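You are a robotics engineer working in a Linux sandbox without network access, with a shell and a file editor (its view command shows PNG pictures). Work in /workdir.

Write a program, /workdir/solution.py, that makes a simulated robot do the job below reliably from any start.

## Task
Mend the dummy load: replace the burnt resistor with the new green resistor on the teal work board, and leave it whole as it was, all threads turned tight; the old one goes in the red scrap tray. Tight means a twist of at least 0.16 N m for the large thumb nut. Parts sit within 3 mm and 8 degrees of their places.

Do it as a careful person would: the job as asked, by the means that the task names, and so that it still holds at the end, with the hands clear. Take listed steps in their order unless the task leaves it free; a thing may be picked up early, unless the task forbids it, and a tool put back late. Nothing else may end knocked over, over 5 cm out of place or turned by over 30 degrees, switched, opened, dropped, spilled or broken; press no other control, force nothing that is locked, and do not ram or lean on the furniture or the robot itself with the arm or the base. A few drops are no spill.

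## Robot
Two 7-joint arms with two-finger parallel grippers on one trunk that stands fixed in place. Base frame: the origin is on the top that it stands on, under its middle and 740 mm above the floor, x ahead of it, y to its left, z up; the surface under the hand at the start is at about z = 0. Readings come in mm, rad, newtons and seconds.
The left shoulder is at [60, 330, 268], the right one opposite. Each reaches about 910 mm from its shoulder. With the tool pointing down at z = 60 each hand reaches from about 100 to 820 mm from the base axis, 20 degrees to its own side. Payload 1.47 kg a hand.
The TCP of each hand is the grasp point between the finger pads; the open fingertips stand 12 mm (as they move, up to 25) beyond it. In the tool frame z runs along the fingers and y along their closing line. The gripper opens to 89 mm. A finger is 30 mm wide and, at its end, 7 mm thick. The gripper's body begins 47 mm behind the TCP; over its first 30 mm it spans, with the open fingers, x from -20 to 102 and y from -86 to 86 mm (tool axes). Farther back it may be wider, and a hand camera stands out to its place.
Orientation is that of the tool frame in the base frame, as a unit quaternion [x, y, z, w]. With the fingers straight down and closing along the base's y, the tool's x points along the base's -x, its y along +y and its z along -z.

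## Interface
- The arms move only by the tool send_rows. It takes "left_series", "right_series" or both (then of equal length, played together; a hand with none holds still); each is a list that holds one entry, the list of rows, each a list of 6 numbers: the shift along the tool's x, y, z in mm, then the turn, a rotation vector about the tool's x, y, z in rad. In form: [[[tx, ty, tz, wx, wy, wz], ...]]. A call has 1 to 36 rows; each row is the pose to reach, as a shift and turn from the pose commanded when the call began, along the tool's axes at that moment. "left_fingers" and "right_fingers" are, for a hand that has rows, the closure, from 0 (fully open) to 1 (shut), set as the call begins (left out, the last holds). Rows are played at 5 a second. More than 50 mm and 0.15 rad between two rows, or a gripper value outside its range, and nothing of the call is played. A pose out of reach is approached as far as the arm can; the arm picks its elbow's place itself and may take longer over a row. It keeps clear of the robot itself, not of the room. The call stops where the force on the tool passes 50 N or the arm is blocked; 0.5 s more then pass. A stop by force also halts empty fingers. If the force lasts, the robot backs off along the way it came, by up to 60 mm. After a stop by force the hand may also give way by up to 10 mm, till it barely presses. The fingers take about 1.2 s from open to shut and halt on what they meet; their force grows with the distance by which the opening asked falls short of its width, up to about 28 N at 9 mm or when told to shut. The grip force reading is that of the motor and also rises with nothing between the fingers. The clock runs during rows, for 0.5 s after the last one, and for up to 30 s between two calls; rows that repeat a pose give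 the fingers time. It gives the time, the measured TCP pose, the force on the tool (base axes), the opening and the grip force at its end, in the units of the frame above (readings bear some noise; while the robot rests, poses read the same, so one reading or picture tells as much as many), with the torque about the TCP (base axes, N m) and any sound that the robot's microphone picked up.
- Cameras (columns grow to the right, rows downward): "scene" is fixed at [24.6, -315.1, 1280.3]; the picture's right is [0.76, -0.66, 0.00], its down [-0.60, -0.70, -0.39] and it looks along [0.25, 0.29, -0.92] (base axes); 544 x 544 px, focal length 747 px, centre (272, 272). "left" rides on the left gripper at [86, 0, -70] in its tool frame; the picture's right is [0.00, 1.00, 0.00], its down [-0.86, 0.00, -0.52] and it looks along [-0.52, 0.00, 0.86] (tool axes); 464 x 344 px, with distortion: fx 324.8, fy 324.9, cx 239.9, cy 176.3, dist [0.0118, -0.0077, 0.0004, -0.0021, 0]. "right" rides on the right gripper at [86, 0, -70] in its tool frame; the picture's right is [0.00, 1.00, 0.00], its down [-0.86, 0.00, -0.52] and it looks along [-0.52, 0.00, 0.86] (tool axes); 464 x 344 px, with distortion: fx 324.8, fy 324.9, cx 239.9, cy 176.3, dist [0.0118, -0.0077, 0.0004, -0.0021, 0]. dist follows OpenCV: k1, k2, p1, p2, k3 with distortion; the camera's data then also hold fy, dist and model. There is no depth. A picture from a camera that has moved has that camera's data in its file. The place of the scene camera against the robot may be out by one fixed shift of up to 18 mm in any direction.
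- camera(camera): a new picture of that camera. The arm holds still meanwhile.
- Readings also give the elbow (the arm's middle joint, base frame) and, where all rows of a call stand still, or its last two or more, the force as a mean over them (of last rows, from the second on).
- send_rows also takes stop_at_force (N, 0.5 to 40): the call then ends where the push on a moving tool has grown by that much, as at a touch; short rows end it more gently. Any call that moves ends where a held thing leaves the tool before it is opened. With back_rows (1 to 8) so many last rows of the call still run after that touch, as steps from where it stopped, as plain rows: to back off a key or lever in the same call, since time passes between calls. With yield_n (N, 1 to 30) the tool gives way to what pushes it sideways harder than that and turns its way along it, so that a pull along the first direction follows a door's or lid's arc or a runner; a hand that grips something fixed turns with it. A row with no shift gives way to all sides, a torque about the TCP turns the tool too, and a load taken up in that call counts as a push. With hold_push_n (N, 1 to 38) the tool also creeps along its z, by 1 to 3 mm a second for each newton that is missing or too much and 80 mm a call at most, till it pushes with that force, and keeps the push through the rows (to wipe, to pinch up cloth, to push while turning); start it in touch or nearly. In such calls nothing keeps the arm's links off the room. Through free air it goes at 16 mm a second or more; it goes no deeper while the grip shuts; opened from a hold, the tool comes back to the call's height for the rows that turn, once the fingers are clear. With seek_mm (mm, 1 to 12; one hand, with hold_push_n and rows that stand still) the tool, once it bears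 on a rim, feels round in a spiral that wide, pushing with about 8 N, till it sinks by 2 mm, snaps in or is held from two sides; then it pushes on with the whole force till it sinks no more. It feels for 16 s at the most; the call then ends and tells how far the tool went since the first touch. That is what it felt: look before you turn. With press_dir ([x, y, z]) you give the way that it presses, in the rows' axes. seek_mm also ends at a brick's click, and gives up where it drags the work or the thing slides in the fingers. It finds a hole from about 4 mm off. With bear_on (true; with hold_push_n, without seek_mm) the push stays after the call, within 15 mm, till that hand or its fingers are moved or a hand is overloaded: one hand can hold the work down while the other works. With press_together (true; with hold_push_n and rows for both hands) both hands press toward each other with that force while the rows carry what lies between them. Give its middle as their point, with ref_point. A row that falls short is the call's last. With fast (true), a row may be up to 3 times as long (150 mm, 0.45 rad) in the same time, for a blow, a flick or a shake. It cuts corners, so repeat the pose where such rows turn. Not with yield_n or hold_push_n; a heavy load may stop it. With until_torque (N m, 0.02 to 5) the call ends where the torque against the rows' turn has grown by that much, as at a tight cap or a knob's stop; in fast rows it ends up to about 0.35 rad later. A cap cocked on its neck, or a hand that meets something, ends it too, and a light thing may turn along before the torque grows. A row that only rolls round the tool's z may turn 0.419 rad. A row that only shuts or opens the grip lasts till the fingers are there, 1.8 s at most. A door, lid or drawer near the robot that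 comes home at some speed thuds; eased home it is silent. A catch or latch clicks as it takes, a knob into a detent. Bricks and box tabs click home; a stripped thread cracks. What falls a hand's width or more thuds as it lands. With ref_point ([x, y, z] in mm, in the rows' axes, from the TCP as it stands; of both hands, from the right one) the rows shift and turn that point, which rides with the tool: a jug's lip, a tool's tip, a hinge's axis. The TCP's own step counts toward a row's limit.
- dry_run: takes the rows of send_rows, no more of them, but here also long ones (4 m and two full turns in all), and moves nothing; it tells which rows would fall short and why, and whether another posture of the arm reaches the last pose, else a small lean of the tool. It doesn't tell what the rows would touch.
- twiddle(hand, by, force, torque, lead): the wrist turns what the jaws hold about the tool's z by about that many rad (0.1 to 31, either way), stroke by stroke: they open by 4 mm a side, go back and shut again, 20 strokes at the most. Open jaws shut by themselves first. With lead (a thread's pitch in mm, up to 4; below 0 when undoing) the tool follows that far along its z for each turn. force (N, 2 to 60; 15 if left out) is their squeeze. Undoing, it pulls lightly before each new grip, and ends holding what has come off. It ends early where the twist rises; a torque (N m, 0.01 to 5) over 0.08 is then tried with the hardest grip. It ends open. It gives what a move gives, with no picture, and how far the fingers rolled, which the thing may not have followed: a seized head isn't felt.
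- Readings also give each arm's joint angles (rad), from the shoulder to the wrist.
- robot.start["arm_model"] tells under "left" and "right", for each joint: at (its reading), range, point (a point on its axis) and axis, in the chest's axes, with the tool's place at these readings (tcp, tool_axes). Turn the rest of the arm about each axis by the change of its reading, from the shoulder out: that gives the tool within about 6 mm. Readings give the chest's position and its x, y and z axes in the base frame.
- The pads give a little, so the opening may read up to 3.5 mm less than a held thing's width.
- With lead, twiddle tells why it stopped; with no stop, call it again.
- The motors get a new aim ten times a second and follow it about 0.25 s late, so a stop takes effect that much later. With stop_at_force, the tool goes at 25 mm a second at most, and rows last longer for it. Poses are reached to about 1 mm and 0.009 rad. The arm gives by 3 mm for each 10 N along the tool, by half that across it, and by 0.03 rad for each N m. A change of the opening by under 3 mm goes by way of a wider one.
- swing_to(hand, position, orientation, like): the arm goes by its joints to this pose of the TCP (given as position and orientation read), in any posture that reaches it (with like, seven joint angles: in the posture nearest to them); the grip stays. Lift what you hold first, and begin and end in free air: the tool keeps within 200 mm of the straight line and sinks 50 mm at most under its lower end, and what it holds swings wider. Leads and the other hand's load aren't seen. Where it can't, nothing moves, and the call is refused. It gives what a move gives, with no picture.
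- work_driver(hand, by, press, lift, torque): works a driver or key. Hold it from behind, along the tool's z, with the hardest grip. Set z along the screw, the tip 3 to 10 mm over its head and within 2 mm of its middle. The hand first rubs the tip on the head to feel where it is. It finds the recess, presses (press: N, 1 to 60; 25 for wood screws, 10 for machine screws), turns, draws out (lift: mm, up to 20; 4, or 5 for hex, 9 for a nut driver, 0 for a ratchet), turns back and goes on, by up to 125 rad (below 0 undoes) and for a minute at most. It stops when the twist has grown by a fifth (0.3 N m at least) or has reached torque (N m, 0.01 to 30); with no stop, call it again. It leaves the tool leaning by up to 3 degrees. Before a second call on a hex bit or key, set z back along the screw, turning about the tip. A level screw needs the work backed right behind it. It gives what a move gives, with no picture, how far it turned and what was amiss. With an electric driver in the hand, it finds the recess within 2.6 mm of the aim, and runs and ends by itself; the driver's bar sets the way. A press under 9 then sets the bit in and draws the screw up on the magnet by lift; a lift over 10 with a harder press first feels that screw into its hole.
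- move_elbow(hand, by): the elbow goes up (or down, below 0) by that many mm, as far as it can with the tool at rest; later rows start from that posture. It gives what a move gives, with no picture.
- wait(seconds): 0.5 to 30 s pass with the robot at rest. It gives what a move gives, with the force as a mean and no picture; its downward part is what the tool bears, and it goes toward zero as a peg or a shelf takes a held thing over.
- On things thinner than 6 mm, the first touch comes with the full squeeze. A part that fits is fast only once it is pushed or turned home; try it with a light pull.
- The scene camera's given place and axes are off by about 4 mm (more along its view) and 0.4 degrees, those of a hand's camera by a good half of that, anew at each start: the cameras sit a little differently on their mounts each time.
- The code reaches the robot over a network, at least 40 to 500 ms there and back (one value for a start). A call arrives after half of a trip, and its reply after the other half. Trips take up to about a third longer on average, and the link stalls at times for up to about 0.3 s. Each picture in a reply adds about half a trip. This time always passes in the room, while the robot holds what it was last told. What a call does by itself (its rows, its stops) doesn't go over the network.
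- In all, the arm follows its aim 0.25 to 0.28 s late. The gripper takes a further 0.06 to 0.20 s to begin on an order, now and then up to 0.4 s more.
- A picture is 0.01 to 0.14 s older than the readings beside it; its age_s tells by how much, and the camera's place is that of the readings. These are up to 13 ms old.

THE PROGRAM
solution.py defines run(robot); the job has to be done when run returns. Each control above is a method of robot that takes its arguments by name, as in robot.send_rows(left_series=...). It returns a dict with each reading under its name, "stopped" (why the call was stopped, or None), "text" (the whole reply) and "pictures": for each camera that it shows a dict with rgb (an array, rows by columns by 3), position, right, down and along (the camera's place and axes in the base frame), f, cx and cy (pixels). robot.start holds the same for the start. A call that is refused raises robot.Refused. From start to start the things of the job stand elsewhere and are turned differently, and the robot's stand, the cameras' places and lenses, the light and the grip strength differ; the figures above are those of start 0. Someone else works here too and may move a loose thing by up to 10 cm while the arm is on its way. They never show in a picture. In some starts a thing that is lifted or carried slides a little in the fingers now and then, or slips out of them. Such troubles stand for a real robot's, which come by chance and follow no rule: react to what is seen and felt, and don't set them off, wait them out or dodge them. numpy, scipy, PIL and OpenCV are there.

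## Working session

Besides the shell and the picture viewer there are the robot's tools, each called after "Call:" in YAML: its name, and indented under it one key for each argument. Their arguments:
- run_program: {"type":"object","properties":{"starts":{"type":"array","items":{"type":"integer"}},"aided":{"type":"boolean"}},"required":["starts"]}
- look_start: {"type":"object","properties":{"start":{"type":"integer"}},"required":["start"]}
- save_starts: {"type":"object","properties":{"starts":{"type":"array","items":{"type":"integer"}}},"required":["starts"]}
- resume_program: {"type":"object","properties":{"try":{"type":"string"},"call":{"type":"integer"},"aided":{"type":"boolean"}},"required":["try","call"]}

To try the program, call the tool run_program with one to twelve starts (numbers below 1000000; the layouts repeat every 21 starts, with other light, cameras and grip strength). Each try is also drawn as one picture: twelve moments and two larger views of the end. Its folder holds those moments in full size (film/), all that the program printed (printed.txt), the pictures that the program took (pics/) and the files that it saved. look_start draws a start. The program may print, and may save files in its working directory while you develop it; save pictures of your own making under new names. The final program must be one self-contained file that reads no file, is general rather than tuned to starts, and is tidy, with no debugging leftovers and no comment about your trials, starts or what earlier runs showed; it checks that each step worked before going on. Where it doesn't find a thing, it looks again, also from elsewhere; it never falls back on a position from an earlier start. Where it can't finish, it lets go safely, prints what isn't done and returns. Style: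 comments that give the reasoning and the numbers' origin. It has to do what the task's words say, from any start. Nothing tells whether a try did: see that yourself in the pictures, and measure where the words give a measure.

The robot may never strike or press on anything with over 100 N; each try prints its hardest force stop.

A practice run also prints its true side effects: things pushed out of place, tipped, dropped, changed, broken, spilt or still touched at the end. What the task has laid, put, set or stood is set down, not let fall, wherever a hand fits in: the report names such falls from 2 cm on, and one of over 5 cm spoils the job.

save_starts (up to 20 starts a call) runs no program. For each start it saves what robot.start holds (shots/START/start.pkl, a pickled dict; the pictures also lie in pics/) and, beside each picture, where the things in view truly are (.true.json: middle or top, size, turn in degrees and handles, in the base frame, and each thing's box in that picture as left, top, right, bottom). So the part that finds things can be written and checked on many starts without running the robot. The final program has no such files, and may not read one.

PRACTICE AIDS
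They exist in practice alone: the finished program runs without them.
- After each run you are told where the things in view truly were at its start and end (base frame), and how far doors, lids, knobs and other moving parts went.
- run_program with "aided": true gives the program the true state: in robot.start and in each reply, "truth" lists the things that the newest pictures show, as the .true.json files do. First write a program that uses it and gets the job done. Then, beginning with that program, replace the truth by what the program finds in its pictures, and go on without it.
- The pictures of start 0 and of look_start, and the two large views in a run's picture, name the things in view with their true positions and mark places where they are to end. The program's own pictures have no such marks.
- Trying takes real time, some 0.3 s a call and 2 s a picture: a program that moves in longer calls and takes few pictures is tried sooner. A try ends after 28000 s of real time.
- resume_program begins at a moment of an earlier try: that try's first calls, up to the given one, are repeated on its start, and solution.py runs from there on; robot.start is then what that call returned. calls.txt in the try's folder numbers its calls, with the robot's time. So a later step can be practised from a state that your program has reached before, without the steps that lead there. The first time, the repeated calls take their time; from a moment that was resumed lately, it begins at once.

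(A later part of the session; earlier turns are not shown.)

Call:
run_program:
  starts: [23,25,28,30,24,10]
  aided: true

```text
start 23: the program ran to its end; ended at 1259 s after 744 calls; force stops 0; side effects: none; picture: runs/017_start23/film.png
truly, at the start (base frame, mm): green resistor middle [271.0, 153.0, 41.0], turned -107.0 degrees; vented cover middle [364.0, 136.0, 68.0], turned -90.0 degrees; large thumb nut middle [364.0, 179.0, 110.0], turned -90.0 degrees; large thumb nut middle [364.0, 93.0, 110.0], turned -90.0 degrees; red scrap tray top [397.0, -49.0, 13.0], turned 100.0 degrees; red scrap tray middle [397.0, -49.0, 22.0], turned -80.0 degrees; dummy load base middle [364.0, 128.0, 64.0], turned -90.0 degrees; teal work board middle [374.0, 136.0, 12.0], turned -90.0 degrees; dummy load leaflet middle [652.0, 113.0, 133.0], turned -90.0 degrees; green t-shirt middle [329.0, -318.0, 42.0], its own corners (two of the hem, then the upper outer ends) [[293.0, -197.0, 2.0], [195.0, -351.0, 11.0], [265.0, -376.0, 11.0], [343.0, -264.0, 1.0]], the middle of its top edge [277.0, -423.0, 8.0], 12% lying open; orange t-shirt middle [278.0, 598.0, 51.0], its own corners (two of the hem, then the upper outer ends) [[279.0, 684.0, 1.0], [250.0, 646.0, 2.0], [187.0, 520.0, 1.0], [207.0, 664.0, 1.0]], the middle of its top edge [241.0, 544.0, 77.0], 11% lying open
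truly, at the end (base frame, mm): vented cover middle [364.0, 135.0, 68.0], turned -90.0 degrees; large thumb nut middle [364.0, 179.0, 110.0], turned -1.0 degrees; large thumb nut middle [364.0, 93.0, 110.0], turned -52.0 degrees; burnt resistor middle [397.0, -50.0, 45.0], turned -80.0 degrees; red scrap tray top [397.0, -49.0, 13.0], turned 100.0 degrees; dummy load base middle [364.0, 128.0, 64.0], turned -90.0 degrees; teal work board middle [374.0, 136.0, 12.0], turned -90.0 degrees; red scrap tray middle [397.0, -49.0, 22.0], turned -80.0 degrees; dummy load leaflet middle [652.0, 113.0, 133.0], turned -90.0 degrees
all done
wall 1617 sim 1259 pics 115

start 25: the program ran to its end; ended at 1096 s after 564 calls; force stops 0; side effects: none; picture: runs/017_start25/film.png
truly, at the start (base frame, mm): green resistor middle [263.0, 20.0, 41.0], turned 32.0 degrees; vented cover middle [364.0, 36.0, 68.0], turned -90.0 degrees; large thumb nut middle [364.0, 79.0, 110.0], turned -90.0 degrees; large thumb nut middle [364.0, -7.0, 110.0], turned -90.0 degrees; red scrap tray top [219.0, -124.0, 13.0], turned -1.0 degrees; dummy load base middle [364.0, 28.0, 64.0], turned -90.0 degrees; dummy load leaflet middle [655.0, 46.0, 133.0], turned -89.0 degrees; teal work board middle [374.0, 36.0, 12.0], turned -90.0 degrees; red scrap tray middle [219.0, -124.0, 22.0], turned 179.0 degrees; green t-shirt middle [329.0, -418.0, 42.0], its own corners (two of the hem, then the upper outer ends) [[293.0, -297.0, 2.0], [195.0, -451.0, 11.0], [265.0, -476.0, 11.0], [343.0, -364.0, 1.0]], the middle of its top edge [277.0, -523.0, 8.0], 12% lying open; folded blue t-shirt middle [582.0, 487.0, 29.0], turned -89.0 degrees; orange t-shirt middle [278.0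, 498.0, 51.0], its own corners (two of the hem, then the upper outer ends) [[279.0, 584.0, 1.0], [250.0, 546.0, 2.0], [187.0, 420.0, 1.0], [207.0, 564.0, 1.0]], the middle of its top edge [241.0, 444.0, 77.0], 11% lying open; folded blue t-shirt middle [588.0, 494.0, 10.0], turned -91.0 degrees
truly, at the end (base frame, mm): vented cover middle [364.0, 36.0, 68.0], turned -90.0 degrees; large thumb nut middle [364.0, 79.0, 110.0], turned 35.0 degrees; large thumb nut middle [364.0, -7.0, 110.0], turned -51.0 degrees; burnt resistor middle [219.0, -125.0, 45.0], turned -1.0 degrees; red scrap tray top [219.0, -124.0, 13.0], turned -1.0 degrees; dummy load base middle [364.0, 28.0, 64.0], turned -90.0 degrees; teal work board middle [374.0, 36.0, 12.0], turned -90.0 degrees; red scrap tray middle [219.0, -124.0, 22.0], turned 179.0 degrees; dummy load leaflet middle [655.0, 46.0, 133.0], turned -89.0 degrees
all done
wall 1316 sim 1096 pics 89

start 28: the program ran to its end; ended at 1072 s after 598 calls; force stops 0; side effects: none; picture: runs/017_start28/film.png
truly, at the start (base frame, mm): green resistor middle [447.0, -40.0, 41.0], turned -38.0 degrees; vented cover middle [364.0, -14.0, 68.0], turned -90.0 degrees; large thumb nut middle [364.0, 29.0, 110.0], turned -90.0 degrees; large thumb nut middle [364.0, -57.0, 110.0], turned -90.0 degrees; red scrap tray top [217.0, -215.0, 13.0], turned -120.0 degrees; red scrap tray middle [217.0, -215.0, 22.0], turned 60.0 degrees; dummy load base middle [364.0, -22.0, 64.0], turned -90.0 degrees; teal work board middle [374.0, -14.0, 12.0], turned -90.0 degrees; green t-shirt middle [329.0, -468.0, 42.0], its own corners (two of the hem, then the upper outer ends) [[293.0, -347.0, 2.0], [195.0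, -501.0, 11.0], [265.0, -526.0, 11.0], [343.0, -414.0, 1.0]], the middle of its top edge [277.0, -573.0, 8.0], 12% lying open; dummy load leaflet middle [662.0, -4.0, 133.0], turned -91.0 degrees
truly, at the end (base frame, mm): vented cover middle [364.0, -14.0, 68.0], turned -90.0 degrees; large thumb nut middle [364.0, 29.0, 110.0], turned -94.0 degrees; large thumb nut middle [364.0, -57.0, 110.0], turned 151.0 degrees; burnt resistor middle [216.0, -214.0, 45.0], turned -120.0 degrees; red scrap tray top [217.0, -215.0, 13.0], turned -120.0 degrees; dummy load base middle [364.0, -22.0, 64.0], turned -90.0 degrees; teal work board middle [374.0, -14.0, 12.0], turned -90.0 degrees; red scrap tray middle [217.0, -215.0, 22.0], turned 60.0 degrees; dummy load leaflet middle [662.0, -4.0, 133.0], turned -91.0 degrees
all done
wall 1305 sim 1072 pics 90

start 30: the program ran to its end; ended at 1701 s after 1009 calls; force stops 0; side effects: load nut0 is still touched; picture: runs/017_start30/film.png
truly, at the start (base frame, mm): green resistor middle [433.0, 95.0, 41.0], turned -176.0 degrees; vented cover middle [364.0, 36.0, 68.0], turned -90.0 degrees; large thumb nut middle [364.0, 79.0, 110.0], turned -90.0 degrees; large thumb nut middle [364.0, -7.0, 110.0], turned -90.0 degrees; red scrap tray top [229.0, -161.0, 13.0], turned 101.0 degrees; dummy load base middle [364.0, 28.0, 64.0], turned -90.0 degrees; red scrap tray middle [229.0, -161.0, 22.0], turned -79.0 degrees; teal work board middle [374.0, 36.0, 12.0], turned -90.0 degrees; green t-shirt middle [329.0, -418.0, 42.0], its own corners (two of the hem, then the upper outer ends) [[293.0, -297.0, 2.0], [195.0, -451.0, 11.0], [265.0, -476.0, 11.0], [343.0, -364.0, 1.0]], the middle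 of its top edge [277.0, -523.0, 8.0], 12% lying open; dummy load leaflet middle [666.0, 57.0, 133.0], turned -89.0 degrees; orange t-shirt middle [278.0, 498.0, 51.0], its own corners (two of the hem, then the upper outer ends) [[279.0, 584.0, 1.0], [250.0, 546.0, 2.0], [187.0, 420.0, 1.0], [207.0, 564.0, 1.0]], the middle of its top edge [241.0, 444.0, 77.0], 11% lying open
truly, at the end (base frame, mm): vented cover middle [364.0, 36.0, 68.0], turned -90.0 degrees; large thumb nut middle [381.0, 204.0, 175.0], turned 34.0 degrees; large thumb nut middle [461.0, -80.0, 16.0], turned -1.0 degrees; burnt resistor middle [230.0, -161.0, 45.0], turned -79.0 degrees; red scrap tray top [229.0, -161.0, 13.0], turned 101.0 degrees; dummy load base middle [364.0, 28.0, 64.0], turned -90.0 degrees; teal work board middle [374.0, 36.0, 12.0], turned -90.0 degrees; orange t-shirt middle [278.0, 498.0, 51.0], its own corners (two of the hem, then the upper outer ends) [[279.0, 584.0, 1.0], [250.0, 546.0, 2.0], [187.0, 420.0, 1.0], [207.0, 564.0, 1.0]], the middle of its top edge [241.0, 444.0, 77.0], 11% lying open; dummy load leaflet middle [666.0, 57.0, 133.0], turned -89.0 degrees; folded blue t-shirt middle [582.0, 487.0, 29.0], turned -89.0 degrees; folded blue t-shirt middle [588.0, 494.0, 10.0], turned -91.0 degrees; red scrap tray middle [229.0, -161.0, 22.0], turned -79.0 degrees
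FAILED the first nut did not get there in 12 tries
CRASH RuntimeError('time limit')
wall 2017 sim 1701 pics 154

start 24: the program ran to its end; ended at 985 s after 584 calls; force stops 0; side effects: none; picture: runs/017_start24/film.png
truly, at the start (base frame, mm): green resistor middle [404.0, 270.0, 41.0], turned -74.0 degrees; vented cover middle [364.0, 136.0, 68.0], turned -90.0 degrees; large thumb nut middle [364.0, 179.0, 110.0], turned -90.0 degrees; large thumb nut middle [364.0, 93.0, 110.0], turned -90.0 degrees; red scrap tray top [401.0, -61.0, 13.0], turned -33.0 degrees; folded blue t-shirt middle [582.0, 587.0, 29.0], turned -89.0 degrees; red scrap tray middle [401.0, -61.0, 22.0], turned 147.0 degrees; orange t-shirt middle [278.0, 598.0, 51.0], its own corners (two of the hem, then the upper outer ends) [[279.0, 684.0, 1.0], [250.0, 646.0, 2.0], [187.0, 520.0, 1.0], [207.0, 664.0, 1.0]], the middle of its top edge [241.0, 544.0, 77.0], 11% lying open; folded blue t-shirt middle [588.0, 594.0, 10.0], turned -91.0 degrees; dummy load base middle [364.0, 128.0, 64.0], turned -90.0 degrees; teal work board middle [374.0, 136.0, 12.0], turned -90.0 degrees; dummy load leaflet middle [654.0, 119.0, 133.0], turned -92.0 degrees; green t-shirt middle [329.0, -318.0, 42.0], its own corners (two of the hem, then the upper outer ends) [[293.0, -197.0, 2.0], [195.0, -351.0, 11.0], [265.0, -376.0, 11.0], [343.0, -264.0, 1.0]], the middle of its top edge [277.0, -423.0, 8.0], 12% lying open
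truly, at the end (base frame, mm): vented cover middle [364.0, 136.0, 68.0], turned -90.0 degrees; large thumb nut middle [364.0, 180.0, 110.0], turned -39.0 degrees; large thumb nut middle [364.0, 94.0, 110.0], turned -38.0 degrees; burnt resistor middle [401.0, -61.0, 45.0], turned -34.0 degrees; red scrap tray top [401.0, -61.0, 13.0], turned -33.0 degrees; dummy load base middle [364.0, 129.0, 64.0], turned -90.0 degrees; teal work board middle [374.0, 136.0, 12.0], turned -90.0 degrees; red scrap tray middle [401.0, -61.0, 22.0], turned 147.0 degrees; dummy load leaflet middle [654.0, 119.0, 133.0], turned -92.0 degrees
all done
wall 1304 sim 985 pics 90

start 10: the program ran to its end; ended at 987 s after 547 calls; force stops 0; side effects: none; picture: runs/017_start10/film.png
truly, at the start (base frame, mm): green resistor middle [224.0, 97.0, 41.0], turned 153.0 degrees; vented cover middle [314.0, 36.0, 68.0], turned -90.0 degrees; large thumb nut middle [314.0, 79.0, 110.0], turned -90.0 degrees; large thumb nut middle [314.0, -7.0, 110.0], turned -90.0 degrees; red scrap tray top [223.0, -205.0, 13.0], turned 166.0 degrees; red scrap tray middle [223.0, -205.0, 22.0], turned -14.0 degrees; dummy load base middle [314.0, 28.0, 64.0], turned -90.0 degrees; dummy load leaflet middle [608.0, 31.0, 133.0], turned -92.0 degrees; teal work board middle [324.0, 36.0, 12.0], turned -90.0 degrees; green t-shirt middle [279.0, -418.0, 42.0], its own corners (two of the hem, then the upper outer ends) [[243.0, -297.0, 2.0], [145.0, -451.0, 11.0], [215.0, -476.0, 11.0], [293.0, -364.0, 1.0]], the middle of its top edge [227.0, -523.0, 8.0], 12% lying open; folded blue t-shirt middle [532.0, 487.0, 29.0], turned -89.0 degrees; orange t-shirt middle [228.0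, 498.0, 51.0], its own corners (two of the hem, then the upper outer ends) [[229.0, 584.0, 1.0], [200.0, 546.0, 2.0], [137.0, 420.0, 1.0], [157.0, 564.0, 1.0]], the middle of its top edge [191.0, 444.0, 77.0], 11% lying open; folded blue t-shirt middle [538.0, 494.0, 10.0], turned -91.0 degrees
truly, at the end (base frame, mm): vented cover middle [315.0, 37.0, 68.0], turned -90.0 degrees; large thumb nut middle [314.0, 79.0, 110.0], turned -5.0 degrees; large thumb nut middle [314.0, -7.0, 110.0], turned 24.0 degrees; burnt resistor middle [223.0, -206.0, 45.0], turned -14.0 degrees; red scrap tray top [223.0, -205.0, 13.0], turned 166.0 degrees; dummy load base middle [314.0, 28.0, 64.0], turned -90.0 degrees; teal work board middle [324.0, 36.0, 12.0], turned -90.0 degrees; red scrap tray middle [223.0, -205.0, 22.0], turned -14.0 degrees; dummy load leaflet middle [608.0, 31.0, 133.0], turned -92.0 degrees
all done
wall 1230 sim 987 pics 80
```

```bash
cd /workdir; for s in 23 25 28 24 10; do echo "--- $s"; grep -E "DROP|RESULT|SETBACK" runs/017_start$s/log.txt | cut -c1-200; done; echo; grep -E "DROP|RESULT|SETBACK|spot|grasp" runs/017_start30/log.txt | cut -c1-220
```

```text
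--- 23
SETBACK The new resistor: it slipped out of the fingers. Trying again.
DROP new resistor socket [364.5 111.9  65. ] -> [([349.0, 137.0, 50.0], 105)]
SETBACK The new resistor: it has to be stood up first. Trying again.
SETBACK The new resistor: it has to be stood up first. Trying again.
RESULT ok new resistor t 252
DROP first nut edge [402.4  85.2 103. ] -> [([435.0, 86.0, 16.0], 180)]
SETBACK The first nut: it has to be stood up first. Trying again.
SETBACK The first nut: it has to be stood up first. Trying again.
RESULT ok first nut t 302
SETBACK The second nut: it would not go home. Trying again.
--- 25
SETBACK The second nut: it slipped out of the fingers. Trying again.
DROP new resistor lane [443.6 -10.7  33. ] -> [([431.0, 44.0, 19.0], 90)]
SETBACK The new resistor: it has to be stood up first. Trying again.
SETBACK The new resistor: it slipped out of the fingers. Trying again.
SETBACK The new resistor: it has to be stood up first. Trying again.
RESULT ok new resistor t 210
DROP first nut edge [342.  37. 103.] -> [([342.0, 37.0, 110.0], 0)]
RESULT ok first nut t 200
--- 28
DROP new resistor side [410.  -37.8  65. ] -> [([457.0, -39.0, 19.0], 90)]
SETBACK The new resistor: it has to be stood up first. Trying again.
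SETBACK The new resistor: it has to be stood up first. Trying again.
RESULT ok new resistor t 181
DROP first nut edge [396.8 -78.7 103. ] -> [([451.0, -77.0, 16.0], 180)]
SETBACK The first nut: it has to be stood up first. Trying again.
SETBACK The first nut: it has to be stood up first. Trying again.
RESULT ok first nut t 298
--- 24
DROP new resistor side [358.2 112.4  65. ] -> [([484.0, 107.0, 19.0], 90)]
SETBACK The new resistor: it has to be stood up first. Trying again.
SETBACK The new resistor: it has to be stood up first. Trying again.
RESULT ok new resistor t 204
DROP first nut edge [384.7 204.3 103. ] -> [([384.0, 204.0, 110.0], 0)]
RESULT ok first nut t 180
--- 10
DROP new resistor socket [313.8  13.2  65. ] -> [([314.0, 12.0, 65.0], 0)]
RESULT ok new resistor t 114
DROP first nut pitch [404.  -80.8 103. ] -> [([411.0, -73.0, 16.0], 180)]
SETBACK The first nut: it has to be stood up first. Trying again.
SETBACK The first nut: it has to be stood up first. Trying again.
RESULT ok first nut t 288

  grasp first nut [364.   79.1 113.2] [0.0, 0.0, 1.0] off [ 0.  0. 18.] yaw -40 pitch 0 w 25 False err [-0.   0.1  0.8] tilt 0
  spot first nut [ 389.9 -140.8   18.4] [0.0, 0.0, 1.0] yaw -45 pitch -0
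  grasp second nut [363.8  -6.9 112.6] [0.0, 0.0, 1.0] off [ 0.  0. 18.] yaw -48 pitch 0 w 25 False err [-0.2  0.1  0.2] tilt 0
  spot second nut [461.9 -80.8  18.4] [0.0, 0.0, 1.0] yaw -90 pitch 1
  grasp cover [364.1  36.2 103. ] [0.0, -1.0, 0.0] off [0. 0. 1.] yaw -90 pitch 0 w 46 False err [0.1 0.2 0. ] tilt 0
  spot cover [377.9 231.2  79. ] [1.0, -0.0, 0.0] yaw -0 pitch 0
  grasp burnt resistor [364.   12.5  65. ] [0.0, 0.0, 1.0] off [ 0.  0. 35.] yaw -90 pitch 0 w 19 False err [0.  0.5 0. ] tilt 0
  grasp new resistor [432.1  95.4  41. ] [0.0, 0.0, 1.0] off [ 0.  0. 35.] yaw -15 pitch 0 w 19 False err [-0.9  0.4  0. ] tilt 0
DROP new resistor lane [284.1  -7.8  33. ] -> [([281.0, -23.0, 19.0], 90)]
  grasp new resistor [282.4 -23.1  18.3] [0.1, 0.99, 0.0] off [ 0.  0. 18.] yaw -185 pitch 0 w 64 False err [ 1.4 -0.1 -0.7] tilt 90
SETBACK The new resistor: it has to be stood up first. Trying again.
  spot new resistor [ 341.9 -104.8   18.3] [-0.71, 0.7, 0.0] yaw -135 pitch -0
  grasp new resistor [ 338.5 -102.9   18.3] [-0.71, 0.7, 0.0] off [ 18.5 -18.3  21.9] yaw -45 pitch -30 w 19 True err [-3.5  3.1 -0.7] tilt 90
SETBACK The new resistor: it has to be stood up first. Trying again.
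  spot new resistor [245.9 -44.8  41. ] [0.0, 0.0, 1.0] yaw -90 pitch 60
  grasp new resistor [245.9 -44.8  41. ] [0.0, 0.0, 1.0] off [ 0.  0. 35.] yaw -60 pitch 0 w 19 False err [-0.1  0.2  0. ] tilt 0
RESULT ok new resistor t 239
  grasp cover [377.6 231.6  79. ] [1.0, -0.01, 0.0] off [0. 0. 1.] yaw -0 pitch 0 w 46 False err [-0.4 -0.4  0. ] tilt 0
  grasp first nut [ 392.2 -142.6   18.4] [0.0, 0.0, 1.0] off [ 0.  0. 18.] yaw -60 pitch 0 w 25 False err [0.2 0.4 0. ] tilt 0
DROP first nut edge [405.   42.9 103. ] -> [([468.0, 9.0, 16.0], 180)]
SETBACK The first nut: the fingers could not get round it. Trying again.
SETBACK The first nut: the fingers could not get round it. Trying again.
SETBACK The first nut: the fingers could not get round it. Trying again.
  grasp first nut [467.1   9.3  13.6] [0.0, -0.0, -1.0] off [ 5.   0.1 25.4] yaw 1 pitch 15 w 25 False err [-0.9  0.3  0. ] tilt 180
SETBACK The first nut: it has to be stood up first. Trying again.
  spot first nut [377.9 243.2  13.6] [-0.0, 0.0, -1.0] yaw -0 pitch 15
SETBACK The first nut: the fingers could not get round it. Trying again.
SETBACK The first nut: the fingers could not get round it. Trying again.
SETBACK The first nut: the fingers could not get round it. Trying again.
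SETBACK The first nut: the fingers could not get round it. Trying again.
SETBACK The first nut: the fingers could not get round it. Trying again.
SETBACK The first nut: the fingers could not get round it. Trying again.
SETBACK The first nut: the fingers could not get round it. Trying again.
  grasp first nut [379.3 240.3  13.6] [0.0, 0.0, -1.0] off [-0.3 -0.1 26.6] yaw -164 pitch -30 w 25 True err [1.3 0.3 0. ] tilt 180
SETBACK The first nut: it has to be stood up first. Trying again.
RESULT FAILED the first nut did not get there in 12 tries
  spot first nut [365.9 219.2  21.5] [0.71, -0.71, 0.0] yaw -45 pitch 45
```

```bash
cd /workdir && n=$(grep -n "DROP first nut" runs/017_start30/log.txt | cut -d: -f1); tail -n +$n runs/017_start30/log.txt | grep -v dry_run | cut -c1-250 | sed -n 20,75p; echo ......; n=$(grep -n "spot first nut .377" runs/017_start30/log.txt | cut -d: -f1);  tail -n +$n runs/017_start30/log.txt | cut -c1-250 | sed -n 12,60p
```

```text
#414 t758.5 send_rows {'stop_at_force': 6} p [473.4   8.7  60.5] yaw -1 q3 -0.1 q7 1.0 F [-0.7  0.  -0.5] Tz -0.01 w 46.9 
PIC 63 practice>pick_up>reach_for>stays
  cand first nut [('1.16/0.57', [469.7, 9.1, 18.4], [0.0, 0.0, 1.0]), ('1.17/0.55', [466.9, 9.2, 13.6], [0.0, 0.0, -1.0]), ('1.17/0.55', [466.9, 9.2, 13.6], [0.0, 0.0, -1.0])] err [1.7 0.1 4.8] tilt 180
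#417 t761.4 send_rows {} p [471.5   8.5 212.9] yaw -1 q3 0.0 q7 0.8 F [-1.  -0.3  0.4] Tz 0.02 w 46.9 
#418 t762.7 send_rows {} p [469.1   8.8 213.6] yaw 0 q3 0.0 q7 0.7 F [ 0.   0.3 -1.4] Tz 0.02 w 46.9 
PIC 64 practice>pick_up>reach_for>find>confirm
  cand first nut [('0.97/0.77', [467.3, 9.1, 13.6], [0.0, 0.0, -1.0]), ('0.98/0.74', [468.7, 9.2, 18.4], [0.0, 0.0, 1.0]), ('0.98/0.74', [468.7, 9.2, 18.4], [0.0, 0.0, 1.0])] err [-0.7  0.1  0. ] tilt 180
#421 t764.9 send_rows {'left_fingers': np.float64(0.47)} p [469.    8.9 213.5] yaw 0 q3 0.0 q7 0.7 F [ 0.7 -1.  -0.1] Tz 0.02 w 46.9 
#422 t766.3 send_rows {} p [472.2   8.7 214.3] yaw 1 q3 0.0 q7 0.9 F [ 0.6 -0.9  1.1] Tz 0.0 w 46.9 
#423 t773.4 send_rows {'stop_at_force': 6} p [473.6   9.2  61.1] yaw 1 q3 -0.0 q7 1.0 F [1.3 0.2 0.3] Tz 0.02 w 46.9 
PIC 65 practice>pick_up>reach_for>stays
  cand first nut [('1.15/0.57', [469.8, 9.1, 18.4], [0.0, 0.0, 1.0]), ('1.17/0.52', [467.0, 9.0, 13.6], [0.0, -0.0, -1.0]), ('1.17/0.50', [467.0, 9.0, 13.6], [0.0, 0.0, -1.0])] err [1.8 0.1 4.8] tilt 180
#426 t776.4 send_rows {} p [472.4   9.3 214.8] yaw 1 q3 0.0 q7 0.9 F [-0.2  1.2  0.4] Tz 0.01 w 46.9 
#427 t779.7 send_rows {} p [468.8   9.2 215.3] yaw -90 q3 0.1 q7 -0.9 F [-0.8 -0.4  0.5] Tz -0.06 w 46.9 
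PIC 66 practice>pick_up>reach_for>find>confirm
  cand first nut [('1.23/0.75', [467.5, 9.8, 13.6], [0.0, 0.0, -1.0]), ('1.24/0.71', [467.5, 8.3, 18.4], [0.0, 0.0, 1.0]), ('1.24/0.71', [467.5, 8.3, 18.4], [0.0, 0.0, 1.0])] err [-0.5  0.8  0. ] tilt 180
  !! reach_for Setback('the fingers could not get round it')
  !! reach_for Setback('the fingers could not get round it')
  !! pick_up Setback('the fingers could not get round it')
SETBACK The first nut: the fingers could not get round it. Trying again.
#429 t783.3 send_rows {} p [357.7 128.9 327.4] yaw -34 q3 0.0 q7 -0.0 F [ 0.5 -0.4  0.3] Tz -0.01 w 46.9 
#430 t784.2 swing_to {'hand': 'left'} p [359.3 130.5 328.5] yaw -34 q3 0.0 q7 -0.0 F [-0.2 -0.1  0.3] Tz -0.04 w 46.9 
#432 t786.8 send_rows {} p [467.3  13.4 215.5] yaw -0 q3 0.1 q7 0.7 F [-0.3  0.1  0.1] Tz 0.0 w 46.9 
PIC 67 practice>find>confirm
  cand first nut [('0.95/0.74', [468.6, 9.4, 18.4], [0.0, 0.0, 1.0]), ('0.94/0.64', [467.2, 9.3, 13.6], [0.0, 0.0, -1.0]), ('0.94/0.61', [467.2, 9.3, 13.6], [0.0, 0.0, -1.0])] err [0.6 0.4 4.8] tilt 180
#435 t788.8 send_rows {'left_fingers': np.float64(0.47)} p [467.2  13.6 215.6] yaw -0 q3 0.1 q7 0.7 F [-0.6 -0.2  0.2] Tz 0.01 w 46.9 
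#436 t792.1 send_rows {} p [468.3   8.9 215.3] yaw -90 q3 0.2 q7 -0.9 F [-0.4 -0.1 -0.9] Tz 0.0 w 46.9 
#437 t799.4 send_rows {'stop_at_force': 6} p [468.8   9.8  60.5] yaw -90 q3 0.2 q7 -0.8 F [ 0.9 -1.3 -0.1] Tz 0.0 w 46.9 
PIC 68 practice>pick_up>reach_for>stays
  cand first nut [('1.09/0.63', [467.6, 9.6, 13.6], [0.0, 0.0, -1.0]), ('1.11/0.54', [467.9, 6.6, 18.4], [0.0, 0.0, 1.0]), ('1.10/0.54', [467.9, 6.6, 18.4], [0.0, 0.0, 1.0])] err [-0.4  0.6  0. ] tilt 180
#440 t802.5 send_rows {} p [469.6   9.4 215. ] yaw -90 q3 0.3 q7 -0.9 F [ 0.  -0.3  0.8] Tz 0.0 w 46.9 
#441 t805.7 send_rows {} p [467.7  10.4 214.5] yaw -7 q3 0.2 q7 0.6 F [ 0.1 -1.2  0.2] Tz -0.02 w 46.9 
PIC 69 practice>pick_up>reach_for>find>confirm
  cand first nut [('1.15/0.74', [468.4, 9.1, 18.4], [0.0, 0.0, 1.0]), ('1.14/0.72', [466.9, 9.2, 13.6], [0.0, 0.0, -1.0]), ('1.14/0.71', [466.9, 9.2, 13.6], [0.0, 0.0, -1.0])] err [0.4 0.1 4.8] tilt 180
#444 t807.5 send_rows {'left_fingers': np.float64(0.47)} p [467.8  10.4 214.6] yaw -7 q3 0.2 q7 0.6 F [ 0.  -0.8  0. ] Tz -0.02 w 46.9 
#445 t811.0 send_rows {} p [468.4   8.7 215.1] yaw 90 q3 0.0 q7 2.2 F [ 0.2 -0.1  0.2] Tz -0.01 w 46.9 
#446 t818.2 send_rows {'stop_at_force': 6} p [467.4   9.7  59.1] yaw 90 q3 -0.0 q7 2.2 F [-0.1 -0.1  0.8] Tz -0.01 w 46.9 
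PIC 70 practice>pick_up>reach_for>stays
  cand first nut [('1.12/0.57', [467.7, 12.5, 18.4], [0.0, 0.0, 1.0]), ('1.12/0.57', [467.7, 12.5, 18.4], [0.0, 0.0, 1.0]), ('1.13/0.52', [467.8, 9.4, 13.6], [0.0, -0.0, -1.0])] err [-0.3  3.5  4.8] tilt 180
#448 t821.0 send_rows {'stop_at_force': 6} p [467.8  12.8  36.1] yaw 90 q3 -0.0 q7 2.2 F [ 0.6 -0.1 -1.8] Tz 0.03 w 46.9 
PIC 71 practice>pick_up>reach_for>stays
  cand first nut [('1.21/0.67', [467.4, 8.8, 13.6], [0.0, -0.0, -1.0]), ('1.14/0.43', [468.0, 13.1, 18.4], [0.0, 0.0, 1.0]), ('1.14/0.41', [467.9, 13.2, 18.4], [0.0, 0.0, 1.0])] err [-0.6 -0.2 -0. ] tilt 180
#451 t823.9 send_rows {} p [466.   10.8 214.9] yaw 90 q3 -0.0 q7 2.2 F [0.9 0.  0. ] Tz -0.01 w 46.9 
#452 t827.2 send_rows {} p [467.9   9.3 215.5] yaw -0 q3 0.1 q7 0.7 F [-0.2 -0.8 -0.2] Tz 0.03 w 46.9 
PIC 72 practice>pick_up>reach_for>find>confirm
  cand first nut [('1.03/0.73', [468.7, 9.3, 18.4], [0.0, 0.0, 1.0]), ('1.02/0.69', [467.1, 9.3, 13.6], [0.0, -0.0, -1.0]), ('1.03/0.68', [467.1, 9.3, 13.6], [0.0, 0.0, -1.0])] err [0.7 0.3 4.8] tilt 180
#455 t829.1 send_rows {'left_fingers': np.float64(0.47)} p [467.8   9.3 215.5] yaw -0 q3 0.1 q7 0.7 F [ 0.1  0.8 -0.6] Tz 0.02 w 46.9 
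#456 t830.2 send_rows {} p [459.2   8.8 215.9] yaw -0 q3 0.1 q7 0.7 F [-0.4  0.   0.8] Tz -0.02 w 46.9 
#457 t837.4 send_rows {'stop_at_force': 6} p [457.6  10.4  61.6] yaw -0 q3 0.1 q7 0.7 F [-0.4  0.8  0.1] Tz -0.01 w 46.9 
PIC 73 practice>pick_up>reach_for>stays
  cand first nut [('1.12/0.51', [470.1, 9.3, 18.4], [0.0, 0.0, 1.0]), ('1.12/0.51', [470.1, 9.3, 18.4], [0.0, 0.0, 1.0]), ('1.09/0.37', [467.4, 9.1, 13.6], [0.0, -0.0, -1.0])] err [2.1 0.3 4.8] tilt 180
#459 t839.9 send_rows {'stop_at_force': 6} p [459.9  10.7  37. ] yaw -0 q3 0.1 q7 0.7 F [ 0.6 -0.4  0.1] Tz 0.0 w 46.9 
PIC 74 practice>pick_up>reach_for>stays
  cand first nut [('1.22/0.52', [467.2, 9.3, 13.6], [0.0, 0.0, -1.0]), ('1.19/0.41', [471.2, 9.7, 18.4], [0.0, 0.0, 1.0]), ('1.19/0.40', [471.2, 9.7, 18.4], [0.0, 0.0, 1.0])] err [-0.8  0.3  0. ] tilt 180
#462 t843.0 send_rows {} p [459.5  11.5 216. ] yaw -0 q3 0.1 q7 0.7 F [-0.2  0.5 -0.9] Tz 0.02 w 46.9 
#463 t844.1 send_rows {} p [467.3  10.7 215.7] yaw 5 q3 0.1 q7 0.8 F [0.1 0.6 0. ] Tz -0.02 w 46.9 
......
== t970 lay_down first nut
#535 t973.0 send_rows {} p [362.5  35.5 215.3] yaw 0 q3 0.2 q7 0.7 F [-0.3 -0.1 -1.1] Tz -0.03 w 47.2 
PIC 90 practice>find>confirm
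  cand dummy load [('1.13/1.00', [363.4, 35.5, 103.0], [0.0, 1.0, 0.0]), ('1.13/1.00', [363.4, 35.5, 103.0], [-0.0, -1.0, 0.0]), ('0.62/0.16', [162.2, 215.2, 94.0], [0.95, 0.32, 0.0])] err [-0.6  7.5 39. ] tilt 0
#537 t975.5 send_rows {} p [360.7 130.8 328.1] yaw -33 q3 0.0 q7 -0.0 F [-0.3 -0.1  0. ] Tz 0.0 w 47.2 
#538 t976.5 swing_to {'hand': 'left'} p [359.6 130.5 328. ] yaw -33 q3 0.0 q7 -0.0 F [-0.5  0.4  0.8] Tz 0.0 w 47.2 
#540 t978.7 send_rows {} p [381.  240.2 214.8] yaw -15 q3 -0.1 q7 0.1 F [ 0.  -0.5 -0.2] Tz 0.01 w 47.2 
PIC 91 practice>find>confirm
  cand first nut [('1.22/0.73', [377.9, 240.1, 13.6], [0.0, -0.0, -1.0]), ('1.24/0.70', [379.4, 239.8, 18.4], [0.0, 0.0, 1.0]), ('1.24/0.70', [379.4, 239.8, 18.4], [0.0, 0.0, 1.0])] err [-0.1  0.1 -0. ] tilt 180
#543 t980.8 send_rows {'left_fingers': np.float64(0.47)} p [381.1 239.8 215. ] yaw -15 q3 -0.1 q7 0.1 F [ 0.2  0.  -0.1] Tz 0.0 w 47.2 
#544 t983.9 send_rows {} p [373.  241.3 215. ] yaw -14 q3 -0.8 q7 0.9 F [-0.1 -0.2  0.4] Tz 0.0 w 47.2 
#545 t991.0 send_rows {'stop_at_force': 6} p [371.8 241.5  60.4] yaw -14 q3 -1.6 q7 1.6 F [ 0.3  1.  -0.3] Tz 0.0 w 47.2 
PIC 92 practice>pick_up>reach_for>stays
  cand first nut [('1.22/0.94', [378.2, 240.2, 18.4], [0.0, 0.0, 1.0]), ('1.15/0.75', [378.1, 240.3, 13.6], [0.0, -0.0, -1.0]), ('1.02/0.41', [377.8, 239.8, 21.3], [0.2, -0.7, 0.68])] err [0.2 0.2 4.8] tilt 180
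#548 t994.0 send_rows {} p [372.1 242.2 216.1] yaw -14 q3 -0.7 q7 0.8 F [-0.2  0.3  0.9] Tz 0.02 w 47.2 
#549 t996.1 send_rows {} p [378.9 240.7 214.6] yaw -15 q3 -0.9 q7 0.5 F [ 0.3  0.4 -0.1] Tz -0.03 w 47.2 
PIC 93 practice>pick_up>reach_for>find>confirm
  cand first nut [('1.21/0.71', [379.5, 239.4, 18.4], [0.0, 0.0, 1.0]), ('1.21/0.71', [379.5, 239.4, 18.4], [0.0, 0.0, 1.0]), ('1.21/0.67', [378.1, 239.7, 13.6], [0.0, 0.0, -1.0])] err [ 1.5 -0.6  4.8] tilt 180
#552 t998.0 send_rows {'left_fingers': np.float64(0.47)} p [378.8 240.8 214.5] yaw -15 q3 -0.9 q7 0.5 F [-0.1  0.   0.9] Tz -0.02 w 47.2 
#553 t999.1 send_rows {} p [379.7 241.3 214.4] yaw -15 q3 -0.9 q7 0.5 F [ 0.  -0.1 -1. ] Tz 0.05 w 47.2 
#554 t1006.2 send_rows {'stop_at_force': 6} p [379.2 239.2  60. ] yaw -15 q3 -1.3 q7 0.5 F [ 0.2  0.2 -0.5] Tz 0.03 w 47.2 
PIC 94 practice>pick_up>reach_for>stays
  cand first nut [('1.15/0.64', [377.9, 240.2, 13.6], [0.0, 0.0, -1.0]), ('1.14/0.53', [381.2, 239.4, 18.4], [0.0, 0.0, 1.0]), ('1.14/0.53', [381.2, 239.4, 18.4], [0.0, 0.0, 1.0])] err [-0.1  0.2 -0. ] tilt 180
#557 t1009.3 send_rows {} p [379.6 237.4 217.1] yaw -15 q3 -0.8 q7 0.5 F [-1.2  0.5  0.5] Tz 0.0 w 47.2 
#558 t1011.0 send_rows {} p [377.5 239.1 214.7] yaw -45 q3 -0.9 q7 0.1 F [ 0.5  0.1 -0.2] Tz -0.02 w 47.2 
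PIC 95 practice>pick_up>reach_for>find>confirm
  cand first nut [('1.23/0.71', [379.0, 239.3, 18.4], [0.0, 0.0, 1.0]), ('1.21/0.73', [377.9, 240.4, 13.6], [0.0, 0.0, -1.0]), ('1.21/0.73', [377.9, 240.4, 13.6], [0.0, 0.0, -1.0])] err [ 1.  -0.7  4.8] tilt 180
#561 t1012.9 send_rows {'left_fingers': np.float64(0.47)} p [377.6 239.1 214.8] yaw -45 q3 -0.9 q7 0.1 F [-0.8 -0.2 -0.9] Tz -0.03 w 47.2 
#562 t1016.3 send_rows {} p [379.  240.  215.1] yaw 45 q3 -0.7 q7 1.4 F [0.5 0.  0.3] Tz 0.02 w 47.2 
#563 t1023.4 send_rows {'stop_at_force': 6} p [378.2 238.8  59.4] yaw 45 q3 -1.0 q7 1.3 F [1.  0.1 0.1] Tz 0.02 w 47.2 
PIC 96 practice>pick_up>reach_for>stays
  cand first nut [('1.15/0.60', [378.2, 239.8, 13.6], [0.0, -0.0, -1.0]), ('1.14/0.59', [380.7, 241.8, 18.4], [0.0, 0.0, 1.0]), ('1.14/0.56', [380.7, 241.8, 18.4], [0.0, 0.0, 1.0])] err [ 0.2 -0.2 -0. ] tilt 180
#566 t1026.5 send_rows {} p [380.7 239.9 215. ] yaw 45 q3 -0.7 q7 1.4 F [-0.3  0.7  0.2] Tz 0.0 w 47.2 
#567 t1029.8 send_rows {} p [378.6 240.1 215.1] yaw -48 q3 -0.9 q7 0.0 F [ 0.2  0.9 -0.1] Tz -0.04 w 47.2 
PIC 97 practice>pick_up>reach_for>find>confirm
  cand first nut [('1.21/0.74', [378.2, 240.1, 13.6], [0.0, -0.0, -1.0]), ('1.23/0.73', [379.3, 239.1, 18.4], [0.0, 0.0, 1.0]), ('1.21/0.73', [378.3, 240.1, 13.6], [0.0, 0.0, -1.0])] err [ 0.2  0.1 -0. ] tilt 180
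  !! reach_for Setback('the fingers could not get round it')
  !! reach_for Setback('the fingers could not get round it')
  !! pick_up Setback('the fingers could not get round it')
SETBACK The first nut: the fingers could not get round it. Trying again.
#569 t1032.5 send_rows {} p [359.2 128.  329.2] yaw -34 q3 -0.7 q7 0.4 F [0.3 0.7 0.2] Tz -0.04 w 47.2 
#570 t1034.5 swing_to {'hand': 'left'} p [359.9 130.1 328.1] yaw -34 q3 0.0 q7 -0.0 F [-0.1  0.   0.2] Tz 0.04 w 47.2 
#572 t1036.9 send_rows {} p [376.6 241.4 214.1] yaw -48 q3 -0.2 q7 -0.5 F [ 0.8 -0.2  0.1] Tz 0.01 w 47.2 
PIC 98 practice>find>confirm
  cand first nut [('1.24/0.71', [379.3, 239.2, 18.4], [0.0, 0.0, 1.0]), ('1.22/0.69', [378.3, 240.3, 13.6], [0.0, 0.0, -1.0]), ('1.22/0.69', [378.3, 240.3, 13.6], [0.0, -0.0, -1.0])] err [ 1.3 -0.8  4.8] tilt 180
#575 t1039.2 send_rows {'left_fingers': np.float64(0.47)} p [376.6 241.5 213.9] yaw -48 q3 -0.2 q7 -0.5 F [ 0.8  0.8 -0.8] Tz -0.03 w 47.2 
#576 t1043.4 send_rows {} p [379.3 239.5 215. ] yaw 75 q3 0.2 q7 1.5 F [ 0.3  0.4 -0.1] Tz 0.01 w 47.2 
#577 t1050.5 send_rows {'stop_at_force': 6} p [379.6 240.5  58.3] yaw 75 q3 0.2 q7 1.5 F [-1.  -0.4 -0.1] Tz 0.02 w 47.2 
PIC 99 practice>pick_up>reach_for>stays
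```

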